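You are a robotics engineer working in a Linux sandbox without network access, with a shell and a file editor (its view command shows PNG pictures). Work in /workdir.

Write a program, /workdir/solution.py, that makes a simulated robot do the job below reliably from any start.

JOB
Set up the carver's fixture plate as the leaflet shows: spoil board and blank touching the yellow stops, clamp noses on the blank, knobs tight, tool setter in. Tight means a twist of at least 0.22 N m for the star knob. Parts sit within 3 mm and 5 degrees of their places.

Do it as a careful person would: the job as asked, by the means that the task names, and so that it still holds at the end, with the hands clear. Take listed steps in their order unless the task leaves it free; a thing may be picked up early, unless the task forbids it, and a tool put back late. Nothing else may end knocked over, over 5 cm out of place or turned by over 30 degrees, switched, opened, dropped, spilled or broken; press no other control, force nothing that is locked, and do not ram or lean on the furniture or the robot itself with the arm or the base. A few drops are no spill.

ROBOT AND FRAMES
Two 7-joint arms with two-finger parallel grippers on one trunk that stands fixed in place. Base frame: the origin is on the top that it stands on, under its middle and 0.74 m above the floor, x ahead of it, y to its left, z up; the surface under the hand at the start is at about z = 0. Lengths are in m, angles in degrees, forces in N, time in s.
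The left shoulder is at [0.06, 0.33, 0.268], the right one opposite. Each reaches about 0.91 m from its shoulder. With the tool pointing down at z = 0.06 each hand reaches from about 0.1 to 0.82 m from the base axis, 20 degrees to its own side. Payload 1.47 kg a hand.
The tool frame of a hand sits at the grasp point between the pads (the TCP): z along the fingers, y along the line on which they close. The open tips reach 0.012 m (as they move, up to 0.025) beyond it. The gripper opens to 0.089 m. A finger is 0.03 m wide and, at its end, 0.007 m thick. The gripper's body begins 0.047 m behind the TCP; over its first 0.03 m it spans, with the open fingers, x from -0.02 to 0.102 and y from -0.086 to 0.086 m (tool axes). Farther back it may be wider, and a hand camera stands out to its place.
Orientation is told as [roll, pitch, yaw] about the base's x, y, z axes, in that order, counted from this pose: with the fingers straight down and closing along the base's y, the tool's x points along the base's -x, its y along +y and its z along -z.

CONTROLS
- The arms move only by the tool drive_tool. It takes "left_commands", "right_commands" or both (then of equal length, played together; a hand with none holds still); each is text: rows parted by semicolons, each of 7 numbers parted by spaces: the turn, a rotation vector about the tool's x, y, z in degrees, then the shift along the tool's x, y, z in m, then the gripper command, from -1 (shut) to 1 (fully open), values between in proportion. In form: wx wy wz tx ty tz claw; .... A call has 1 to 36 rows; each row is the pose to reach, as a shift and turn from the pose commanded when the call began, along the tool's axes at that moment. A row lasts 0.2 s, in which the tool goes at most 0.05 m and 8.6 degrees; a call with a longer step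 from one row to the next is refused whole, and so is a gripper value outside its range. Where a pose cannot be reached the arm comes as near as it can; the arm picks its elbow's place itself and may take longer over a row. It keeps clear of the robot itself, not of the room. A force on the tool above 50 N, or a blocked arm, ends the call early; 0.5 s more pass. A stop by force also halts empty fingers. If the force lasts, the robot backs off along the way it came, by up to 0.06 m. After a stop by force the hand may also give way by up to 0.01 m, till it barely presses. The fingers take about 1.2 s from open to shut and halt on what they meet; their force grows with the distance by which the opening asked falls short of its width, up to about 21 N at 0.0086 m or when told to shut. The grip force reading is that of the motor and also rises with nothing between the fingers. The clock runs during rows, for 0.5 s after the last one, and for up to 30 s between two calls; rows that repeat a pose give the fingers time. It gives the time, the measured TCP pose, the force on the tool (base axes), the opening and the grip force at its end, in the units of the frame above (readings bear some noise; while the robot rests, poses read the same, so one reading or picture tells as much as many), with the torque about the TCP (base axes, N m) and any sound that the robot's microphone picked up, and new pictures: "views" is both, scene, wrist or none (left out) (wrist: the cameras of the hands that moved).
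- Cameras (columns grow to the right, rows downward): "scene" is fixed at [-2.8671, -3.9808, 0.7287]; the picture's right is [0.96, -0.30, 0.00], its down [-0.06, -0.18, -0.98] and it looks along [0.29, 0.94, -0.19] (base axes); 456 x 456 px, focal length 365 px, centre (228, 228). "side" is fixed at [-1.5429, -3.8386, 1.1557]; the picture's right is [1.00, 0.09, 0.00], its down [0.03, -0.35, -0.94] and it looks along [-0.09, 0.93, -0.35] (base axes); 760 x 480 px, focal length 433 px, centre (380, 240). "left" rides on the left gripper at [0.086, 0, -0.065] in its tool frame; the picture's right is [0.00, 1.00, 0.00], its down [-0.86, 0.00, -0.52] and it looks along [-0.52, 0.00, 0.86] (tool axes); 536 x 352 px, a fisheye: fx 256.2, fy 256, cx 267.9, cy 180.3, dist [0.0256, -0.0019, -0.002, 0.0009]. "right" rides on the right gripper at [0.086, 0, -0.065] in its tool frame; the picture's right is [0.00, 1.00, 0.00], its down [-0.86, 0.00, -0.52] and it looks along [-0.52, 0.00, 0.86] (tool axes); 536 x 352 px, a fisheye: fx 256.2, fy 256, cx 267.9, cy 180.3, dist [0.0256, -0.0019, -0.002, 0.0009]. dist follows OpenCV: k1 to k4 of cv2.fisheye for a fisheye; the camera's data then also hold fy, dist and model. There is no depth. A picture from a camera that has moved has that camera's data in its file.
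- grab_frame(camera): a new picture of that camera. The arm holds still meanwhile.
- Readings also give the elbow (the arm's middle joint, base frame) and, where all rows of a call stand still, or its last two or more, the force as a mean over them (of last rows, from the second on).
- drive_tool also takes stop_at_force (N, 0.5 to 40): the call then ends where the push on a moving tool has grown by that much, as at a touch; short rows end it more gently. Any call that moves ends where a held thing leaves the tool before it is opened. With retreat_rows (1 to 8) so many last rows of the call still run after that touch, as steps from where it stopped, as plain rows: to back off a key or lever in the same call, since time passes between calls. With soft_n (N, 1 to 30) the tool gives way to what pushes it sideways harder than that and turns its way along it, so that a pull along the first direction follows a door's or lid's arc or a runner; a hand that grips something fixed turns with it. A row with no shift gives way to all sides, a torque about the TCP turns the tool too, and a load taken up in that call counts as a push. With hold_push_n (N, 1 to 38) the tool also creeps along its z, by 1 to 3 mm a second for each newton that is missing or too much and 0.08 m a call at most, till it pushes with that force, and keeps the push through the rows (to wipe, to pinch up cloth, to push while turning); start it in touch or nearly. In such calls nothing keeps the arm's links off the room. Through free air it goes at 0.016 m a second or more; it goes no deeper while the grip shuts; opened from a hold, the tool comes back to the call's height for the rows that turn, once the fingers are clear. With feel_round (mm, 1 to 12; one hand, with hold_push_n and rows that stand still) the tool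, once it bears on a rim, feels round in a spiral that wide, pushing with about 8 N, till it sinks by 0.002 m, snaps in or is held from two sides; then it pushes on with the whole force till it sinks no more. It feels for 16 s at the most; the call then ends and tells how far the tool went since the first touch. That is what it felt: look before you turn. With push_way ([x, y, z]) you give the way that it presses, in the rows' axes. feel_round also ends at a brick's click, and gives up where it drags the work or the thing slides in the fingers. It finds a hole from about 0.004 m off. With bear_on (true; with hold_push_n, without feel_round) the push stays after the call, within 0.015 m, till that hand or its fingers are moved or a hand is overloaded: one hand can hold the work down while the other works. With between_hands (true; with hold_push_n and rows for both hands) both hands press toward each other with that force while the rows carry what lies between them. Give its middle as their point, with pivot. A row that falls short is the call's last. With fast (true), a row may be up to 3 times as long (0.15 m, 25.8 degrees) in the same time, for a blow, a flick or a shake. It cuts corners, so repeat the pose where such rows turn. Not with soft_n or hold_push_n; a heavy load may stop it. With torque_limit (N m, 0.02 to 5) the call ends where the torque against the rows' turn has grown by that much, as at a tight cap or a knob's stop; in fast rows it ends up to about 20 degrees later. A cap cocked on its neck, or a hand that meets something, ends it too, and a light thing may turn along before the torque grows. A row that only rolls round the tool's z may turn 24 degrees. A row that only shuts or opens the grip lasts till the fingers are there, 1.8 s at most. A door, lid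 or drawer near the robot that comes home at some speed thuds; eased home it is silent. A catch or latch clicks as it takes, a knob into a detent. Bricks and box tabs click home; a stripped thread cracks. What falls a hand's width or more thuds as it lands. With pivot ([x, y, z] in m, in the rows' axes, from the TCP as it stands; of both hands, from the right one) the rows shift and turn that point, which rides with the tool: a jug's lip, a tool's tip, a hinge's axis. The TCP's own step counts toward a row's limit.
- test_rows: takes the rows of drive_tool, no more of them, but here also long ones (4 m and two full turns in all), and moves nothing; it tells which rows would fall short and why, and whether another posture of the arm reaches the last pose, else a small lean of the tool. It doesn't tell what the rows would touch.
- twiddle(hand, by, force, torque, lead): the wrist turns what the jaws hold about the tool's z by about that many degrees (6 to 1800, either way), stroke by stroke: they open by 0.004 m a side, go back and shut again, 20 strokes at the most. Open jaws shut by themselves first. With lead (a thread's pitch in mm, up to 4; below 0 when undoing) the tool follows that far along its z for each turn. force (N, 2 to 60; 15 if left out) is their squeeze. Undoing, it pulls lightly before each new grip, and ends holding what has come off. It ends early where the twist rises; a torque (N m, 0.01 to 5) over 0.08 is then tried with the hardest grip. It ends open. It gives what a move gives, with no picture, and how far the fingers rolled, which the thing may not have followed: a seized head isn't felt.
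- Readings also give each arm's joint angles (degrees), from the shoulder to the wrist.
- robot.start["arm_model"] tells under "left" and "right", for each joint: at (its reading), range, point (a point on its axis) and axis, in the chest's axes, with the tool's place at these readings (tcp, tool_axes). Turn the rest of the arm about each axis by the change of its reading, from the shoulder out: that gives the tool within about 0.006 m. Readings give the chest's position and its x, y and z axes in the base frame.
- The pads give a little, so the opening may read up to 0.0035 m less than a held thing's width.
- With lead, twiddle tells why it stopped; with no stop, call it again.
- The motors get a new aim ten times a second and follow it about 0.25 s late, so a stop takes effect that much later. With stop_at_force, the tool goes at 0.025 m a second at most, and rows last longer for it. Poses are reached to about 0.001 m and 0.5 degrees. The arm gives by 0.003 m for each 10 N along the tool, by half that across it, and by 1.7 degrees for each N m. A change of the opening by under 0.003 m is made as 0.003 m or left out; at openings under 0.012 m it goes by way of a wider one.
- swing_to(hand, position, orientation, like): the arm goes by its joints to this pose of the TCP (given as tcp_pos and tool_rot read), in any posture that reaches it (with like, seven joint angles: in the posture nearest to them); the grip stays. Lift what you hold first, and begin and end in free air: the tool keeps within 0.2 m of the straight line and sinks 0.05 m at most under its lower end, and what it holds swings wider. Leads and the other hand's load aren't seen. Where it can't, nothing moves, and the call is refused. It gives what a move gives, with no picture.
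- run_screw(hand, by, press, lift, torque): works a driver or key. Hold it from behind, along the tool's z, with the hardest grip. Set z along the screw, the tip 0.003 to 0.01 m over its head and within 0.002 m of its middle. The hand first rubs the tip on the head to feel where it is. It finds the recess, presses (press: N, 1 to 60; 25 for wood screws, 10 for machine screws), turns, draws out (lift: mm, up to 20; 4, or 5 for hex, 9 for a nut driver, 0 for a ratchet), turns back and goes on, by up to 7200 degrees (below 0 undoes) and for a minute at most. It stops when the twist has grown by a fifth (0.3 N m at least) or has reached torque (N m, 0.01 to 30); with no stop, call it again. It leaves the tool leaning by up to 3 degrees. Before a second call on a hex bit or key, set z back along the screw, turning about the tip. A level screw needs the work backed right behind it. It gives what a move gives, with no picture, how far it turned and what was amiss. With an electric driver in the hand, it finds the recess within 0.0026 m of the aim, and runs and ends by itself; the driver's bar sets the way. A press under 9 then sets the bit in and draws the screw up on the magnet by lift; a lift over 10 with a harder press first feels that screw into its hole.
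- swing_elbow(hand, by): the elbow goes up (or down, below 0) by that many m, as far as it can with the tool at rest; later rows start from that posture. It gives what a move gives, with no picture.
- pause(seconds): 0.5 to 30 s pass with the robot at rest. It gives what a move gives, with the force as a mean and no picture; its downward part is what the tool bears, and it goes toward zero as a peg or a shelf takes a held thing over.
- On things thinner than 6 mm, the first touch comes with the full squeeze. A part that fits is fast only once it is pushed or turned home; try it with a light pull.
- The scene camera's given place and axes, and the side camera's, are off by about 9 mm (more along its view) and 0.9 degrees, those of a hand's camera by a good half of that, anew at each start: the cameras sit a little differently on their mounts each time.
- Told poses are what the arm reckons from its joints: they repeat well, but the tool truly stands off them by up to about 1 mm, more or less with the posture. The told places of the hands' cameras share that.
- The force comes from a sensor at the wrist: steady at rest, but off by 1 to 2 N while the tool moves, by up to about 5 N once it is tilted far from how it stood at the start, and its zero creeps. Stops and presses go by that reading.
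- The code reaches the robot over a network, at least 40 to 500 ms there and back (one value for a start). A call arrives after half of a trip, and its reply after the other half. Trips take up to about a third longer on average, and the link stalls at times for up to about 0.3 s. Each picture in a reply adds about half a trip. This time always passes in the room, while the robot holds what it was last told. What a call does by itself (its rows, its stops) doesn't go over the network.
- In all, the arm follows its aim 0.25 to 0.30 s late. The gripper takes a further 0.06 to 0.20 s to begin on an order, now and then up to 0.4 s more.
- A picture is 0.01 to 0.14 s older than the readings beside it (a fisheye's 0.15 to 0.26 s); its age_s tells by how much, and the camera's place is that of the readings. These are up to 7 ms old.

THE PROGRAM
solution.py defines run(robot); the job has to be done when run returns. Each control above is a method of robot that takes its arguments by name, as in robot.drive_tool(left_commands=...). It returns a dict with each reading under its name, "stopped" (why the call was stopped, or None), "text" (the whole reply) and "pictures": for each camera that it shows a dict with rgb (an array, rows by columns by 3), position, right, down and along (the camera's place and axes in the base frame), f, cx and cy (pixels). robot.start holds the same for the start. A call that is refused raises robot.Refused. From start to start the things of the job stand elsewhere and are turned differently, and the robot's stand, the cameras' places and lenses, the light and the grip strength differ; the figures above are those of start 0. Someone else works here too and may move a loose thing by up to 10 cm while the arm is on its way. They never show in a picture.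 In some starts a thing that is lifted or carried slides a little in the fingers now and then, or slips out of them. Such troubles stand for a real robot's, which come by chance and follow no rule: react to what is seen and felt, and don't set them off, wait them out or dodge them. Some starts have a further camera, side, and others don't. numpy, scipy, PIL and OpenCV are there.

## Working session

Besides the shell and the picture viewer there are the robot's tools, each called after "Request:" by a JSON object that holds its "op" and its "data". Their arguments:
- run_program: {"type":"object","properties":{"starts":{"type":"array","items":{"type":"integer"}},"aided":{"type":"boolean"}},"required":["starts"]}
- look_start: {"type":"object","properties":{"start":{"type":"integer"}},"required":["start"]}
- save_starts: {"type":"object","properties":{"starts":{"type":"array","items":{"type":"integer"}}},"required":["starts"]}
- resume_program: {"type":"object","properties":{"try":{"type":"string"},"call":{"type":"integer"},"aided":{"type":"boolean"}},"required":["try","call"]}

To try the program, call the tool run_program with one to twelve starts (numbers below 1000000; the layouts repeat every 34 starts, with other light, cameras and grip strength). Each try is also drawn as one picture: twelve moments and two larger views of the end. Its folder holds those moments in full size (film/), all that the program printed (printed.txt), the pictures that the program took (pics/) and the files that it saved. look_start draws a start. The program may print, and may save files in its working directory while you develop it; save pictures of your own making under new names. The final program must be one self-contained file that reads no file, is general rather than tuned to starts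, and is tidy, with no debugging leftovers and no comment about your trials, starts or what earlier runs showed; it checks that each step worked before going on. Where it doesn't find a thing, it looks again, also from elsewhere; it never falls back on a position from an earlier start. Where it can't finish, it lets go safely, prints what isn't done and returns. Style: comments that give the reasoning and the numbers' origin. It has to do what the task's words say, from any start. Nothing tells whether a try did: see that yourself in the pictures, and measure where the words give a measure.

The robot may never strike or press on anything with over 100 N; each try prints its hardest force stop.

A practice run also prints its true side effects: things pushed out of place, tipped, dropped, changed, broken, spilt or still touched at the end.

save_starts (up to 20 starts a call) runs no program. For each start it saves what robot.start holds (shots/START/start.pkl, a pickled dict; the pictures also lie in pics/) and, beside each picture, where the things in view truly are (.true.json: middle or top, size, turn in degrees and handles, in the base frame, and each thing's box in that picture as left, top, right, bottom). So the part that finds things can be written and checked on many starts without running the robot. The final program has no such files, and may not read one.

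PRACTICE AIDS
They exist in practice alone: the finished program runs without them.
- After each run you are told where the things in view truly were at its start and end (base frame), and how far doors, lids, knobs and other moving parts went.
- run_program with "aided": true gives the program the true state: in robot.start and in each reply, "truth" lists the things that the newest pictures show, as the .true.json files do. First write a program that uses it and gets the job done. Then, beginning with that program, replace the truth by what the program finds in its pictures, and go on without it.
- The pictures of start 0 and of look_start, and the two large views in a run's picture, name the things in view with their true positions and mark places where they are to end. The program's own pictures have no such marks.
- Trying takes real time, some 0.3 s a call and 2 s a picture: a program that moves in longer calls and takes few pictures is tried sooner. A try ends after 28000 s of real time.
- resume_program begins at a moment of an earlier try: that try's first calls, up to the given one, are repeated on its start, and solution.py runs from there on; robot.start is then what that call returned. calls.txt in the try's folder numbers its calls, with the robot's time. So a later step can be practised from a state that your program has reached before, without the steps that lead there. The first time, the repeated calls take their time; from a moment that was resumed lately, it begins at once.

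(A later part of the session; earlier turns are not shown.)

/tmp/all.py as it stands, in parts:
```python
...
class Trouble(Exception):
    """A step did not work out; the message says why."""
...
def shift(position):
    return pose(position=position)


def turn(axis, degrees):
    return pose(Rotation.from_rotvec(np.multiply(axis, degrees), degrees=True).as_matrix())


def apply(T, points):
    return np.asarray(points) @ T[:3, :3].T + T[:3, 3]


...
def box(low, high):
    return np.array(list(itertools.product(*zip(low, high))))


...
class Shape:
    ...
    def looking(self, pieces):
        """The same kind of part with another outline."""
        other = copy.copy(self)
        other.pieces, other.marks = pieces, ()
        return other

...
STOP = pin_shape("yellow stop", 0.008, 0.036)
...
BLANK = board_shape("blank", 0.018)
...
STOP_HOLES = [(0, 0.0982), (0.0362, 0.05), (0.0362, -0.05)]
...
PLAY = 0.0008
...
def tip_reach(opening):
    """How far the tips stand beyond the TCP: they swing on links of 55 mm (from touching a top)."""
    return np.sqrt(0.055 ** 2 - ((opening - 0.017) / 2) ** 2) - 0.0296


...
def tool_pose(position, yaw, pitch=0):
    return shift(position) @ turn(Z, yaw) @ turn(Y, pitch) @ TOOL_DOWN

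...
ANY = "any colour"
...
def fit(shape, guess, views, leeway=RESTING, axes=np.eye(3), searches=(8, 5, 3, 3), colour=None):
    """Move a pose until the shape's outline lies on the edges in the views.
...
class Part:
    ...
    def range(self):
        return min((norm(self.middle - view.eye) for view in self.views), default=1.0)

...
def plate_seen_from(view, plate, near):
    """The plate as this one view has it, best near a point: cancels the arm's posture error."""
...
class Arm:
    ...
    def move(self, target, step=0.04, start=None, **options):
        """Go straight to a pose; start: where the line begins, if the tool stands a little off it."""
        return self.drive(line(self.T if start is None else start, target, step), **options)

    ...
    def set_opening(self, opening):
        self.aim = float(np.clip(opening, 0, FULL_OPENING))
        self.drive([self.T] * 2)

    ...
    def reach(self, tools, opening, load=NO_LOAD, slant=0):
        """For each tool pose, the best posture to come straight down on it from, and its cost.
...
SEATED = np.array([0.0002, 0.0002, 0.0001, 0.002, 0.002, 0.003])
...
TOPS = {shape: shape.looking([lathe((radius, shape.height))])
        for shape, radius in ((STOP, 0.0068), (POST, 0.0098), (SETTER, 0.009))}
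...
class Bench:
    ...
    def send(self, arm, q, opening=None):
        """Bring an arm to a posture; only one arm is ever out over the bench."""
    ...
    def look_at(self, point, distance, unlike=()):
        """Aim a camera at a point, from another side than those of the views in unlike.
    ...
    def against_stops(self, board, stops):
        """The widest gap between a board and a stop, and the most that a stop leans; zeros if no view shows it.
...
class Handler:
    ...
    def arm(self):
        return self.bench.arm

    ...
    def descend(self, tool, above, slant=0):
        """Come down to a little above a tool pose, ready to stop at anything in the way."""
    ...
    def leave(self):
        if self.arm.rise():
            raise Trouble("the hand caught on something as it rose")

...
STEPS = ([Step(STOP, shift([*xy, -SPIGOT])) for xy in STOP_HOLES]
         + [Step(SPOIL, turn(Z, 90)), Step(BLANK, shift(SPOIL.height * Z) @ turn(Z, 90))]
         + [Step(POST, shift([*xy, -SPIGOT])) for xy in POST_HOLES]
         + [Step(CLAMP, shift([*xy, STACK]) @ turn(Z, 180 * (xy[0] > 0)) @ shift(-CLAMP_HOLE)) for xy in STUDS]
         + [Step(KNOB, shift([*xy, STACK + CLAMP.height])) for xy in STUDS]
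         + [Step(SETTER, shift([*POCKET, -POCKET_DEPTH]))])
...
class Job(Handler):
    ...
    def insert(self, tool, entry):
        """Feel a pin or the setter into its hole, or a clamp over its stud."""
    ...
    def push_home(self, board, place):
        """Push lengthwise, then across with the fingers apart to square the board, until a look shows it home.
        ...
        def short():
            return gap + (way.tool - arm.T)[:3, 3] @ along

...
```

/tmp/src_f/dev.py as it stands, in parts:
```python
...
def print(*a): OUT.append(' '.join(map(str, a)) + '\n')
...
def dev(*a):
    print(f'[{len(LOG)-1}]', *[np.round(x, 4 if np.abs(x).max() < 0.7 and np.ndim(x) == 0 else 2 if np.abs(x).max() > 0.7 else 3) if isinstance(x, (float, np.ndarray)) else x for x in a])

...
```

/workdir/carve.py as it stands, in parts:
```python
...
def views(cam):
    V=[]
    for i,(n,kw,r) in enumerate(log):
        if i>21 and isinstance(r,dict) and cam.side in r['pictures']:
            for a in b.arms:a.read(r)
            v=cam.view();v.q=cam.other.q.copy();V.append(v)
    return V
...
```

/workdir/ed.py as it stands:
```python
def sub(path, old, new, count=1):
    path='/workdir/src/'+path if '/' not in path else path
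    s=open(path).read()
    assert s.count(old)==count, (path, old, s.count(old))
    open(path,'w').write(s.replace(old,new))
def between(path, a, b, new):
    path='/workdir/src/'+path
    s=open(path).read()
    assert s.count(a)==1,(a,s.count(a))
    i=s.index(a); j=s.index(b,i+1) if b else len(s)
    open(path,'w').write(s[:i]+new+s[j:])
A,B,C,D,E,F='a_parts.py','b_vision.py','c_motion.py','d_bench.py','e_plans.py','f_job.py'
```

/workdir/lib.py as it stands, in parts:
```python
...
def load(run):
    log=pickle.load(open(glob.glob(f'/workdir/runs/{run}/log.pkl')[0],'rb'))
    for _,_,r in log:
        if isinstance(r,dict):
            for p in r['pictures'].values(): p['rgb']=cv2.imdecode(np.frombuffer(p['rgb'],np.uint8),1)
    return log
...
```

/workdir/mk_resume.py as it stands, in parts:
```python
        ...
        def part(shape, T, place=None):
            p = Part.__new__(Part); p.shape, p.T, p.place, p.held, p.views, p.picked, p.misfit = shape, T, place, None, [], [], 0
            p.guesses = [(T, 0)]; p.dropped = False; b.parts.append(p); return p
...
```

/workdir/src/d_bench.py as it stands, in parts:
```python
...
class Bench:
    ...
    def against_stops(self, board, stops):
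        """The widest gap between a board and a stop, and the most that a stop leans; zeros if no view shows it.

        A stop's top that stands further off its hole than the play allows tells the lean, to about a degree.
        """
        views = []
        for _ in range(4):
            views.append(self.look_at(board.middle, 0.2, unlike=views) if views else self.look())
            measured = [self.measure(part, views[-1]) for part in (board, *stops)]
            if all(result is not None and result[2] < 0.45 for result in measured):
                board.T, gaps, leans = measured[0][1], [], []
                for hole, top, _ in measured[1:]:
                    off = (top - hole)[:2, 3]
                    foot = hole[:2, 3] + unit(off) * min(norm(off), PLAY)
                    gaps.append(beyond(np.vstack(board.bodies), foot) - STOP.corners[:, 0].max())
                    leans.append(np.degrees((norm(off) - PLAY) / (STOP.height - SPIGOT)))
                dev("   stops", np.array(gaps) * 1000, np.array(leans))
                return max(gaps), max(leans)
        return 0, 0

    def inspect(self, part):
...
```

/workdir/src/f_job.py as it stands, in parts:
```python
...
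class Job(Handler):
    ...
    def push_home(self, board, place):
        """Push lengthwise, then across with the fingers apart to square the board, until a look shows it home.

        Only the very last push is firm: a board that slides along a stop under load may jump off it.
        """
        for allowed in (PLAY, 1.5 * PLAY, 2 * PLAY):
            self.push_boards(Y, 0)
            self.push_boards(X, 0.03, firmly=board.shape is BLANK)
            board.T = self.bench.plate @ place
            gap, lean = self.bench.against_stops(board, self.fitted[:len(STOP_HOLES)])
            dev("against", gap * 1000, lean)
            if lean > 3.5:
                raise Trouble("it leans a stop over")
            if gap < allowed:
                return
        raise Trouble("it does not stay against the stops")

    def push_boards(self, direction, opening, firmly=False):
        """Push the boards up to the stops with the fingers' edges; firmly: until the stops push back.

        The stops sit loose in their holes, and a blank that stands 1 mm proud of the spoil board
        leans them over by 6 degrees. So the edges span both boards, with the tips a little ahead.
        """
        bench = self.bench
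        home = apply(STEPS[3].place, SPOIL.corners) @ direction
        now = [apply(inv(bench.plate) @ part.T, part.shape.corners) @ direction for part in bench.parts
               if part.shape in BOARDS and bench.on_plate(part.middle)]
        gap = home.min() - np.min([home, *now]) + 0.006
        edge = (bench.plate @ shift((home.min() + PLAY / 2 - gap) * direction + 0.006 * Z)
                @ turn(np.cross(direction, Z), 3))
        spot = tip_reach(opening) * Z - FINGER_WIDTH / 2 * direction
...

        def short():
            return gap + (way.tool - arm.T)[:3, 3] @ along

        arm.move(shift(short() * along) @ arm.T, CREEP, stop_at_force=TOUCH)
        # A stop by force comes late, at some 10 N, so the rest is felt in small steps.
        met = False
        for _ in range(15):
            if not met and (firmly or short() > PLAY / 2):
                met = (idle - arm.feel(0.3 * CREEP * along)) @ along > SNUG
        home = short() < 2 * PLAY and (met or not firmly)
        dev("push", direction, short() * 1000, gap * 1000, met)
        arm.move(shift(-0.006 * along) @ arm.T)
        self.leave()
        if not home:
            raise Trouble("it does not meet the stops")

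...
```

```bash
cd /workdir && cat > t111.py <<'EOF'
import glob,pickle,re,numpy as np
np.set_printoptions(precision=1,suppress=True,linewidth=170)
rows=[]
for f in sorted(glob.glob('runs/04[1-9]*/dev.txt')+glob.glob('runs/050*/dev.txt')):
    L=[l for l in open(f) if re.search(r'\] (push|   stops) ',l)]
    if not L: continue
    try: log=pickle.load(open(f[:-7]+'log.pkl','rb'))
    except Exception: continue
    out=[]
    for k,l in enumerate(L):
        if 'stops' in l and k>=2 and 'push [0. 1.' in L[k-2] and 'push [1. 0.' in L[k-1]:
            g=[float(x) for x in re.findall(r'-?\d+\.\d*(?:e-?\d+)?',l.split('stops')[1].split(']')[0])]
            iy,ix=[int(re.match(r'\[(\d+)',x)[1]) for x in L[k-2:k]]
            sy,sx=[float(x.split(']')[2].split()[0]) for x in L[k-2:k]]
            firm='True' in L[k-1]
            side=lambda i:[s for s in('left','right') if s+'_commands' in log[i][1]][0]
            def track(i):
                j=i
                while log[j][0]!='test_rows':j-=1
                s=side(i);return np.array([log[n][2][s+'_tcp_pos'] for n in range(j+2,i+2)])*1000
            tx=track(ix);ty=track(iy)
            d=(tx-tx[0])[1:,1]
            out.append(f"{side(iy)[0]}{side(ix)[0]} Yshort {sy:5.2f} gap {g[0]:5.2f} firm {firm*1} ydrift {d}")
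            rows.append((firm,sy,g[0],d[-2],d[0],g[1],g[2]))
    print(f[5:17],' | '.join(out))
R=np.array(rows,float)
for firm in(0,1):
    r=R[R[:,0]==firm];print(firm,len(r),'mean',r.mean(0).round(2).tolist(),'sd',r.std(0).round(2).tolist());print(np.corrcoef(r[:,1:5].T)[1].round(2).tolist())
EOF
export OMP_NUM_THREADS=1; python3 t111.py 2>&1 | cut -c1-190 | tail -60
```

```text
041_start400 ll Yshort -0.43 gap -0.07 firm 0 ydrift [0.3 0.5] | ll Yshort -0.43 gap -0.16 firm 1 ydrift [-0.4 -0.4 -0.4 -0.2 -0.4]
041_start401 ll Yshort -0.54 gap -0.08 firm 0 ydrift [-0.2 -0.1  0.4] | rr Yshort -0.47 gap -0.12 firm 1 ydrift [-0.2 -0.2 -0.2 -0.3  0.3]
041_start402 rr Yshort -0.02 gap  0.34 firm 0 ydrift [ 0.6 -0.3] | rr Yshort -0.21 gap -0.06 firm 1 ydrift [-0.2 -0.2 -0.5 -0.8 -0.8 -0.9 -0.1]
041_start403 rr Yshort -0.18 gap  0.40 firm 0 ydrift [-0.6 -0.2] | rr Yshort -0.08 gap -0.07 firm 1 ydrift [0.3 0.3 0.3 0.5 0.5 0.3]
041_start404 rr Yshort -0.14 gap -0.04 firm 0 ydrift [-0.1 -0.1] | rr Yshort -0.14 gap -0.14 firm 1 ydrift [ 0.  -0.2 -0.2 -0.2 -0.2 -0.4 -0.4 -0.4 -0.2 -0.3]
041_start405 ll Yshort -0.08 gap -0.27 firm 0 ydrift [-0.4 -0.4] | ll Yshort -0.49 gap  0.17 firm 1 ydrift [-0.1  0.  -0.1 -0.1 -0.3 -0.8]
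041_start406 ll Yshort -0.32 gap  0.21 firm 0 ydrift [-0.3 -0.2] | ll Yshort -0.02 gap  0.04 firm 1 ydrift [-0.4  0.3  0.3  0.3  0.3  0.4  0.3]
041_start407 ll Yshort -0.21 gap  0.11 firm 0 ydrift [0.2 0.6] | ll Yshort -0.21 gap -0.03 firm 1 ydrift [-0.2 -0.3  0.2  0.1  0.1 -0.1  0. ]
042_start408 rr Yshort -0.02 gap  0.11 firm 0 ydrift [-0.7 -0.8] | rr Yshort -0.72 gap -0.28 firm 1 ydrift [-0.5 -0.5 -0.1 -0.1  0.2]
042_start409 rr Yshort -0.52 gap  0.18 firm 0 ydrift [-0.2  0.6] | rr Yshort -0.71 gap -0.26 firm 1 ydrift [-0.5 -0.5  0.   0.1  0.1 -0.6 -0.8]
042_start410 ll Yshort -0.18 gap  0.35 firm 0 ydrift [0.2 0.1] | ll Yshort -0.09 gap  0.64 firm 1 ydrift [ 0.   0.  -0.2 -0.3]
042_start411 rr Yshort -0.25 gap -0.12 firm 0 ydrift [ 0.4 -0.1] | rr Yshort  0.05 gap  0.38 firm 1 ydrift [0.3 0.3 0.3 0.2]
042_start412 rr Yshort -0.35 gap  0.01 firm 0 ydrift [-0.3  0.3] | rr Yshort -0.65 gap -0.19 firm 0 ydrift [-0.4 -0.3] | rr Yshort  0.15 gap -0.07 firm 1 ydrift [-0.2 -0.3 -0.3  0.1  0.1 -0.
042_start413 ll Yshort -0.60 gap -0.03 firm 0 ydrift [-0.1 -0.3] | ll Yshort -0.20 gap  0.16 firm 1 ydrift [-0.7 -0.6 -0.7  0.2  0.2  0.2  0.2  0. ]
042_start414 ll Yshort  0.29 gap  0.67 firm 0 ydrift [-0.3 -0.2] | ll Yshort -0.21 gap  0.46 firm 1 ydrift [0.2 0.2 0.2 0.5 0.5 0.1]
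042_start415 rr Yshort -0.05 gap  0.35 firm 0 ydrift [-0.4  0.6] | rr Yshort  0.34 gap -0.12 firm 1 ydrift [ 0.3  0.2  0.4  0.3  0.4 -0.5]
043_start10/ rr Yshort  0.11 gap -0.13 firm 0 ydrift [-0.1 -0.1] | rr Yshort -0.29 gap -0.00 firm 1 ydrift [-0.1 -0.2 -0.2  0.3  0.3  0.3  0.2  0.3]
043_start2/d ll Yshort -0.10 gap -0.04 firm 0 ydrift [ 0.2 -0.3] | ll Yshort  0.10 gap -0.27 firm 1 ydrift [ 0.2  0.3  0.3 -0.2 -0.2 -0.2  0.6  0.2]
043_start3/d rr Yshort  0.06 gap -0.15 firm 0 ydrift [-0.1 -0.8] | rr Yshort  0.36 gap  0.15 firm 1 ydrift [ 0.2 -0.3  0.   0. ]
043_start301 rr Yshort -0.71 gap -0.12 firm 0 ydrift [ 0.  -0.3] | rr Yshort -0.51 gap  0.08 firm 0 ydrift [-0.1 -0.2] | rr Yshort  0.10 gap  0.79 firm 1 ydrift [-0.4 -0.1 -0.1  0.1  0.1  0.
043_start306 rr Yshort -0.45 gap  0.06 firm 0 ydrift [-0.2 -0.2] | rr Yshort -0.15 gap  0.03 firm 1 ydrift [-0.1 -0.5 -0.5 -0.5 -0.5 -0.1]
043_start33/ ll Yshort -0.70 gap  0.14 firm 0 ydrift [0. 0.] | ll Yshort -0.19 gap  0.34 firm 1 ydrift [0.3 0.2 0.2 0.1 0.  0.  0.  0.3 0. ]
044_start411 rr Yshort  0.01 gap -0.17 firm 0 ydrift [0.4 0.1] | rr Yshort -0.19 gap -0.52 firm 1 ydrift [0.6 0.6 0.6 0.7 0.7 0. ]
046_start526 rr Yshort  0.19 gap  1.01 firm 0 ydrift [-0.8 -1.3 -1. ] | rr Yshort  0.09 gap  0.83 firm 0 ydrift [0. 0.] | rr Yshort -0.11 gap  0.70 firm 1 ydrift [ 0.2  0.4  0.4  0.4  0.4  0
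046_start527 ll Yshort  0.37 gap  0.19 firm 0 ydrift [0.5 0.5] | ll Yshort  0.37 gap -0.26 firm 1 ydrift [0.1 0.1 0.1 0.1 0.1 0.  0.3] | ll Yshort -0.33 gap -0.15 firm 1 ydrift [ 0.   0.   0
046_start528 rr Yshort -0.54 gap -0.23 firm 0 ydrift [-0.1  0.1] | rr Yshort  0.25 gap  0.35 firm 0 ydrift [0. 0.] | rr Yshort -0.35 gap  0.04 firm 1 ydrift [0.5 0.5 0.5 0.5 0.5 0.5 0.5]
046_start529 ll Yshort -0.58 gap  0.24 firm 0 ydrift [-0.6 -0.3] | ll Yshort  0.33 gap  0.32 firm 1 ydrift [ 0.3  0.3  0.6  0.6 -0.1]
046_start530 ll Yshort -0.23 gap -0.12 firm 0 ydrift [-0.6 -0.3] | rr Yshort -0.45 gap -0.11 firm 1 ydrift [-0.4 -0.5 -0.5 -0.5 -0.5 -0.5]
046_start531 rr Yshort -0.75 gap -0.23 firm 0 ydrift [-0.5 -0.5] | ll Yshort -0.46 gap  0.06 firm 1 ydrift [ 0.1  0.1  0.1 -0.2 -0.2 -0.2 -0.4 -0.2]
046_start532 rr Yshort -0.34 gap  0.11 firm 0 ydrift [-0.5 -0.4] | rr Yshort -0.44 gap  0.30 firm 1 ydrift [-0.4 -0.4 -0.8 -0.8 -0.3]
046_start533 ll Yshort -0.33 gap -0.15 firm 0 ydrift [0.1 0.3] | ll Yshort  0.08 gap  0.55 firm 1 ydrift [0.5 0.5 0.5 0.3 0.3]
047_start534 rr Yshort -0.31 gap  0.15 firm 0 ydrift [-0.1 -0.5] | ll Yshort  0.27 gap -0.18 firm 1 ydrift [ 0.5  0.5  0.2  0.1  0.1  0.1 -0.4]
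047_start535 rr Yshort  0.12 gap  0.73 firm 0 ydrift [-0.1  0.3] | ll Yshort -0.13 gap  0.28 firm 1 ydrift [0.2 0.2 0.2 0.1 0.1]
047_start536 ll Yshort -0.36 gap  0.31 firm 0 ydrift [-0.2  0. ] | ll Yshort -0.17 gap  0.44 firm 1 ydrift [-0.3 -0.4  0.1  0. ]
047_start537 ll Yshort -0.84 gap -0.34 firm 0 ydrift [ 0.1 -0.2] | rr Yshort  0.11 gap  0.65 firm 1 ydrift [ 0.4 -0.1  0.   0.3]
047_start538 rr Yshort  0.33 gap -0.20 firm 0 ydrift [0.1 0. ] | rr Yshort -0.17 gap  0.01 firm 1 ydrift [ 0.   0.1  0.  -0.1  0. ] | rr Yshort  0.23 gap -0.11 firm 1 ydrift [-0.2 -0.3 -0.3 
047_start539 rr Yshort -0.47 gap -0.07 firm 0 ydrift [ 0.2 -0.2] | rr Yshort -0.27 gap -0.50 firm 1 ydrift [ 0.6  0.6  0.6  0.6  0.6  0.7 -0.2]
047_start540 rr Yshort -0.50 gap -0.12 firm 0 ydrift [-0.2 -0.5] | rr Yshort -0.10 gap  0.11 firm 1 ydrift [ 0.1  0.1  0.1  0.1 -0.1]
047_start541 ll Yshort  0.12 gap  0.20 firm 0 ydrift [ 0.3 -0.1] | ll Yshort  0.22 gap  0.08 firm 1 ydrift [-0.3 -0.3  0.2  0.1 -0.2]
048_start542 ll Yshort  0.10 gap  0.18 firm 0 ydrift [-0.5  0. ] | ll Yshort -0.10 gap -0.19 firm 1 ydrift [-0.3  0.4 -0.3 -0.3 -0.3  0.2 -0.1]
048_start543 ll Yshort -0.39 gap  0.19 firm 1 ydrift [ 0.  -0.1 -0.1  0.5  0.   0.  -0.2]
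048_start544 rr Yshort  0.03 gap -0.05 firm 0 ydrift [ 0.2 -0.4] | rr Yshort  0.13 gap -0.04 firm 1 ydrift [-0.2 -0.1  0.2  0.2 -0.1]
048_start545 rr Yshort  0.13 gap  0.14 firm 0 ydrift [-0.2  0.4 -0.1] | rr Yshort -0.37 gap  0.11 firm 1 ydrift [0.1 0.  0.  0.  0.  0.3] | rr Yshort -0.27 gap -0.02 firm 1 ydrift [-0.5 -0.5
048_start546 ll Yshort -0.31 gap -0.22 firm 0 ydrift [-0.3 -0.7] | ll Yshort -0.11 gap  0.41 firm 1 ydrift [-0.3 -0.3 -0.3  0.3  0.3 -0.1 -0.8]
048_start547 rr Yshort -0.43 gap  0.05 firm 0 ydrift [-0.6 -0.3] | rr Yshort -0.03 gap  0.73 firm 1 ydrift [ 0.1  0.   0.  -0.3  0. ]
048_start548 rr Yshort -0.35 gap  0.30 firm 0 ydrift [-0.5 -0.3] | rr Yshort -0.15 gap  0.05 firm 1 ydrift [ 0.  -0.2 -0.2 -0.2 -0.2 -0.4 -0.4]
048_start549 ll Yshort  0.18 gap  0.04 firm 0 ydrift [-0.3 -0.7] | ll Yshort  0.18 gap  0.12 firm 1 ydrift [-0.2 -0.3 -0.3  0.3  0.3 -0.4  0.  -0.2]
049_start550 ll Yshort -0.04 gap  0.17 firm 0 ydrift [-1.3 -0.6] | ll Yshort -0.14 gap  0.03 firm 1 ydrift [0.2 0.2 0.5 0.5 0.5 0.3 0.3]
049_start551 rr Yshort -0.62 gap -0.04 firm 0 ydrift [ 0.  -0.5] | rr Yshort -0.42 gap  0.00 firm 1 ydrift [ 0.5  0.5  0.6  0.6  0.6  0.6  0.7 -0.1]
049_start552 rr Yshort -0.33 gap -0.15 firm 0 ydrift [0.1 0. ] | rr Yshort -0.34 gap  0.23 firm 1 ydrift [ 0.1 -0.3 -0.3 -0.3 -0.4  0.1]
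049_start553 rr Yshort  0.27 gap -0.05 firm 0 ydrift [-0.4 -0.4] | ll Yshort -0.09 gap  0.39 firm 1 ydrift [ 0.2  0.2  0.2  0.  -0.8]
049_start554 rr Yshort  0.16 gap  0.21 firm 0 ydrift [0.2 0. ] | rr Yshort  0.26 gap  0.36 firm 1 ydrift [0.1 0.2 0.2 0.2 0.5]
049_start555 ll Yshort -0.04 gap  0.39 firm 0 ydrift [-0.3  0.2] | ll Yshort -0.04 gap  0.00 firm 1 ydrift [0.5 0.5 0.3 0.3]
049_start556 ll Yshort -0.61 gap -0.06 firm 0 ydrift [0.2 0.1] | ll Yshort  0.29 gap -0.03 firm 0 ydrift [ 0.2 -0.5] | ll Yshort -0.00 gap  0.71 firm 1 ydrift [0.4 0.  0.7]
049_start557 ll Yshort  0.22 gap  0.64 firm 0 ydrift [-0.3  0.7] | ll Yshort  0.32 gap -0.04 firm 1 ydrift [ 0.  -0.1 -0.1 -0.4 -0.4  0.3  0.6]
0 59 mean [0.0, -0.2, 0.1, -0.14, -0.14, 0.13, 0.01] sd [0.0, 0.32, 0.28, 0.38, 0.35, 0.37, 0.38]
[0.43, 1.0, -0.26, -0.21]
1 59 mean [1.0, -0.12, 0.11, 0.04, 0.02, 0.16, 0.32] sd [0.0, 0.26, 0.3, 0.37, 0.31, 0.26, 0.32]
[0.17, 1.0, -0.04, 0.08]
```

```bash
cd /workdir; ls x_*.py; cat build.sh
```

```text
x_boards.py
x_drag.py
x_drop.py
x_dropb.py
x_guard.py
x_links.py
x_push.py
x_resume.py
x_slant.py
x_slant2.py
x_strand.py
x_survey.py
x_swing.py
#!/bin/bash
# ./build.sh [final | experiment.py]
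cd /workdir
join() { for f in "$@"; do cat $f; echo; echo; done | sed -e :a -e '/^\n*$/{$d;N;ba' -e '}'; }
if [ "$1" = final ]; then join src/[a-z]_*.py | grep -v "^ *dev(" > solution.py; else join src/[a-z]_*.py $1 src/dev.py > solution.py; fi
python3 -m py_compile solution.py && wc -l solution.py
```

```bash
cd /workdir && cat x_push.py; echo ------; cat x_boards.py; echo -----; cat mk_resume.py
```

```text
STEPS[5:] = []
_work = Job.work
def _state(job):
    P = job.bench.plate[:2, 3]; P = np.array([.333 if P[0] > .31 else .283, round(P[1] * 20) / 20 - .002]); s = {}
    for t in job.arm.reply.get('truth', []):
        d = (np.array(t['centre'][:2]) - P) * 1000
        if 'stop' in t['name']:
            for k, xy in enumerate([(0, 98.2), (36.2, 50), (36.2, -50)]):
                if np.hypot(*(d - xy)) < 6: s[f'y{k}'] = t['tilt']
        if ('board' in t['name'] or 'blank' in t['name']) and np.hypot(*d) < 15: s[t['name'][-5:]] = (*d.round().astype(int).tolist(), int(abs(t['yaw']) - 90))
    return ' '.join(f'{k}={v}'.replace(' ', '') for k, v in sorted(s.items()))
def _jiggle(job, z, move, yaw):
    bench = job.bench; arm = job.arm
    tools = [bench.plate @ tool_pose((0, -0.022, z + tip_reach(0.056)), a) for a in (90, -90)]
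    q, c = arm.reach(tools, 0.066); k = c.argmin()
    bench.send(arm, q[k], 0.066); job.descend(tools[k], 0); arm.set_opening(0)
    start = arm.T
    arm.move(shift(move + 0.002 * Z) @ start @ turn(Z, yaw), 0.002); arm.move(shift(-0.0015 * Z) @ arm.T)
    arm.set_opening(0.064); job.leave()
def _more(job):
    _work(job)
    dice = np.random.default_rng(1)
    def report(tag):
        bench = job.bench; part = job.fitted[4]
        view = bench.look(); plate = plate_seen_from(view, bench.plate, part.middle)
        T0 = plate @ STEPS[4].place
        T, misfit = fit(PROUD[BLANK], T0, [bench.showing(part, T0, view)], searches=(10, 6, 3, 3))
        dev('STATE', tag, job.arm.side, _state(job), 'seen', (inv(plate) @ T)[:2, 3] * 1000, misfit)
    report('first')
    for k in range(6):
        try:
            _jiggle(job, 0.004, np.array([-0.0025, -0.0025, 0]), dice.normal(0, 0.4))
            if k % 2: _jiggle(job, 0.016, np.r_[dice.normal(0, 0.0008, 2) - (0.0025, 0), 0], dice.normal(0, 0.4))
            report('laid')
            job.push_boards(Y, 0); job.push_boards(X, 0.03, k < 3)
            job.arm.set_opening(0.04)
            report('firm' if k < 3 else 'soft')
        except Trouble as t: print(t)
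Job.work = _more
------
STEPS[5:] = []
-----
# python3 mk_resume.py run n_fitted [last_step] -> x_resume.py (for resume_program)
import pickle,sys,base64,cv2,numpy as np
run,n=sys.argv[1],int(sys.argv[2]);last=int(sys.argv[3]) if len(sys.argv)>3 else 15
log=pickle.load(open(f'runs/{run}/log.pkl','rb'));st=dict(log[0][2]);st.pop('truth',None)
for p in st['pictures'].values():
    im=cv2.imdecode(np.frombuffer(p['rgb'],np.uint8),1);p['rgb']=cv2.resize(im,None,fx=.25,fy=.25,interpolation=cv2.INTER_AREA).tolist()
    for k in p:
        if isinstance(p[k],np.ndarray):p[k]=p[k].tolist()
d=pickle.load(open(f'runs/{run}/bench.pkl','rb'))
def plain(x):
    if isinstance(x,np.ndarray):return x.tolist()
    if isinstance(x,np.generic):return x.item()
    if isinstance(x,dict):return {k:plain(v) for k,v in x.items()}
    if isinstance(x,(list,tuple)):return [plain(v) for v in x]
    return x
import zlib,json
blob=base64.b64encode(zlib.compress(json.dumps(plain([st,d])).encode())).decode()
open('x_resume.py','w').write(f'''import base64, json, zlib
OLD, SAVED = json.loads(zlib.decompress(base64.b64decode("{blob}")))
def run(robot):
    for p in OLD['pictures'].values(): p['rgb'] = np.array(p['rgb'], np.uint8)
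    now = robot.pause(seconds=0.5)
    robot.start = {{**OLD, **{{k: v for k, v in now.items() if k != 'pictures'}}}}
    del STEPS[{last}:]
    job = Job(robot); b = job.bench
    def bearings():
        vars(b.room).update({{k: np.array(v) for k, v in SAVED['room'].items()}})
        for a, (m, p) in zip(b.arms, SAVED['arms']): a.mount, a.plate, a.aim = np.array(m), np.array(p), min(a.opening, FULL_OPENING)
        b.arm = min(b.arms, key=lambda a: a.T[2, 3]); b.plate = b.arm.plate
        def part(shape, T, place=None):
            p = Part.__new__(Part); p.shape, p.T, p.place, p.held, p.views, p.picked, p.misfit = shape, T, place, None, [], [], 0
            p.guesses = [(T, 0)]; p.dropped = False; b.parts.append(p); return p
        for n, s in enumerate(STEPS[:{n}]): job.fitted[n] = part(s.shape, b.plate @ s.place, s.place)
        part(BLOCK, np.array([T for name, T, _ in SAVED['parts'] if name == BLOCK.name][0]))
    b.get_bearings = bearings
    try: job.work()
    except Trouble as trouble: print(f"Giving up: {{trouble}}.")
    job.stand_down()
''')
```

```bash
cd /workdir && python3 - <<'EOF'
import sys
sys.path.insert(0,'/workdir')
from ed import *
sub(F,'''        Only the very last push is firm: a board that slides along a stop under load may jump off it.
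        """
        for allowed in (PLAY, 1.5 * PLAY, 2 * PLAY):
            self.push_boards(Y, 0)
            self.push_boards(X, 0.03, firmly=board.shape is BLANK)
            board.T = self.bench.plate @ place
            gap, lean = self.bench.against_stops(board, self.fitted[:len(STOP_HOLES)])
            dev("against", gap * 1000, lean)
            if lean > 3.5:
                raise Trouble("it leans a stop over")
            if gap < allowed:
                return
        raise Trouble("it does not stay against the stops")

    def push_boards(self, direction, opening, firmly=False):
        """Push the boards up to the stops with the fingers' edges; firmly: until the stops push back.
''','''        Only the very last push is firm: a board that slides along a stop under load may jump off it.
        So nothing but the look tells of a gap at the end stop, and the next push then goes further.
        A gap is seen to about 0.3 mm; the limits begin just above that.
        """
        further = 0
        for allowed in PLAY * np.array([0.5, 0.75, 1, 1.5]):
            self.push_boards(Y, 0, further)
            self.push_boards(X, 0.03, firmly=board.shape is BLANK)
            board.T = self.bench.plate @ place
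            (at_end, *at_side), lean = self.bench.against_stops(board, self.fitted[:len(STOP_HOLES)])
            dev("against", at_end * 1000, max(at_side) * 1000, lean)
            if lean > 3.5:
                raise Trouble("it leans a stop over")
            if at_end < allowed and max(at_side) < allowed + PLAY / 2:
                return
            further = PLAY / 2 * (at_end > allowed)
        raise Trouble("it does not stay against the stops")

    def push_boards(self, direction, opening, further=0, firmly=False):
        """Push the boards to half way through the stops' play, or further; firmly: until the stops push back.
''')
sub(F,'''        leans them over by 6 degrees. So the edges span both boards, with the tips a little ahead.
''','''        leans them over by 6 degrees. So the fingers' edges span both boards, with the tips a little ahead.
''')
sub(F,'''            return gap + (way.tool - arm.T)[:3, 3] @ along
''','''            return gap + further + (way.tool - arm.T)[:3, 3] @ along
''')
sub(F,'''(firmly or short() > PLAY / 2):''','''(firmly or short() > 0):''')
sub(D,'''"""The widest gap between a board and a stop, and the most that a stop leans; zeros if no view shows it.''','''"""The gap between a board and each stop, and the most that a stop leans; zeros if no view shows it.''')
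sub(D,'''                return max(gaps), max(leans)
        return 0, 0
''','''                return gaps, max(leans)
        return [0] * len(stops), 0
''')
EOF
cat > x_gap.py <<'EOF'
STEPS[5:] = []
_work = Job.work
TOPF = BLANK.looking([box((-0.09, -0.028, 0.0179), (0.09, 0.028, 0.018))])
def _state(job):
    P = job.bench.plate[:2, 3]; P = np.array([.333 if P[0] > .31 else .283, round(P[1] * 20) / 20 - .002]); s = {}
    for t in job.arm.reply.get('truth', []):
        d = (np.array(t['centre'][:2]) - P) * 1000
        if 'stop' in t['name']:
            for k, xy in enumerate([(0, 98), (36, 50), (36, -50)]):
                if np.hypot(*(d - xy)) < 6: s[f'y{k}'] = (int(round((d - xy)[int(k == 0)])), t['tilt'])
        if ('board' in t['name'] or 'blank' in t['name']) and np.hypot(*d) < 15: s[t['name'][-5:]] = tuple(d.round().astype(int).tolist())
    return ' '.join(f'{k}={v}'.replace(' ', '') for k, v in sorted(s.items()))
def _jiggle(job, z, move, yaw):
    bench = job.bench; arm = job.arm
    tools = [bench.plate @ tool_pose((0, -0.022, z + tip_reach(0.056)), a) for a in (90, -90)]
    q, c = arm.reach(tools, 0.066); k = c.argmin()
    bench.send(arm, q[k], 0.066); job.descend(tools[k], 0); arm.set_opening(0)
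    start = arm.T
    arm.move(shift(move + 0.002 * Z) @ start @ turn(Z, yaw), 0.002); arm.move(shift(-0.0015 * Z) @ arm.T)
    arm.set_opening(0.064); job.leave()
def _more(job):
    _work(job)
    dice = np.random.default_rng(1)
    def report(tag):
        bench = job.bench; part = job.fitted[4]; views = []; out = []
        part.T = bench.plate @ STEPS[4].place
        for k in range(2):
            views.append(bench.look_at(apply(bench.plate, [0, 0.06, 0.02]), 0.17, unlike=views)); v = views[-1]
            pl = plate_seen_from(v, bench.plate, part.middle); place = pl @ STEPS[4].place; sp = pl @ STEPS[0].place
            T, m = fit(TOPF, place, [v], SEATED * (15, 15, 1, 1, 1, 3), searches=(5, 4, 3, 2), colour=ANY)
            T3, m3 = fit(TOPS[STOP], sp, [v], SEATED * (15, 15, 1, 1, 1, 1), searches=(6, 4, 3, 2), colour=ANY)
            out.append(f'top {(T - place)[1, 3] * 1000:.1f} stop {(T3 - sp)[1, 3] * 1000:.1f} ({m:.1f} {m3:.1f})')
        dev('STATE', tag, _state(job), '|', ' '.join(out))
    report('first')
    for k in range(2):
        try:
            _jiggle(job, 0.004, np.array([-0.0025, -0.0025, 0]), dice.normal(0, 0.4))
            job.push_home(job.fitted[4], STEPS[4].place)
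            report('again')
        except Trouble as t: print(t)
Job.work = _more
EOF
./build.sh x_gap.py; diff <(cat /tmp/src_f/*.py) <(cat src/*.py) | head -70
```

```text
2625 solution.py
1683c1683
<         """The widest gap between a board and a stop, and the most that a stop leans; zeros if no view shows it.
---
>         """The gap between a board and each stop, and the most that a stop leans; zeros if no view shows it.
1699,1700c1699,1700
<                 return max(gaps), max(leans)
<         return 0, 0
---
>                 return gaps, max(leans)
>         return [0] * len(stops), 0
2445a2446,2447
>         So nothing but the look tells of a gap at the end stop, and the next push then goes further.
>         A gap is seen to about 0.3 mm; the limits begin just above that.
2447,2448c2449,2451
<         for allowed in (PLAY, 1.5 * PLAY, 2 * PLAY):
<             self.push_boards(Y, 0)
---
>         further = 0
>         for allowed in PLAY * np.array([0.5, 0.75, 1, 1.5]):
>             self.push_boards(Y, 0, further)
2451,2452c2454,2455
<             gap, lean = self.bench.against_stops(board, self.fitted[:len(STOP_HOLES)])
<             dev("against", gap * 1000, lean)
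---
>             (at_end, *at_side), lean = self.bench.against_stops(board, self.fitted[:len(STOP_HOLES)])
>             dev("against", at_end * 1000, max(at_side) * 1000, lean)
2455c2458
<             if gap < allowed:
---
>             if at_end < allowed and max(at_side) < allowed + PLAY / 2:
2456a2460
>             further = PLAY / 2 * (at_end > allowed)
2459,2460c2463,2464
<     def push_boards(self, direction, opening, firmly=False):
<         """Push the boards up to the stops with the fingers' edges; firmly: until the stops push back.
---
>     def push_boards(self, direction, opening, further=0, firmly=False):
>         """Push the boards to half way through the stops' play, or further; firmly: until the stops push back.
2463c2467
<         leans them over by 6 degrees. So the edges span both boards, with the tips a little ahead.
---
>         leans them over by 6 degrees. So the fingers' edges span both boards, with the tips a little ahead.
2484c2488
<             return gap + (way.tool - arm.T)[:3, 3] @ along
---
>             return gap + further + (way.tool - arm.T)[:3, 3] @ along
2490c2494
<             if not met and (firmly or short() > PLAY / 2):
---
>             if not met and (firmly or short() > 0):
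```

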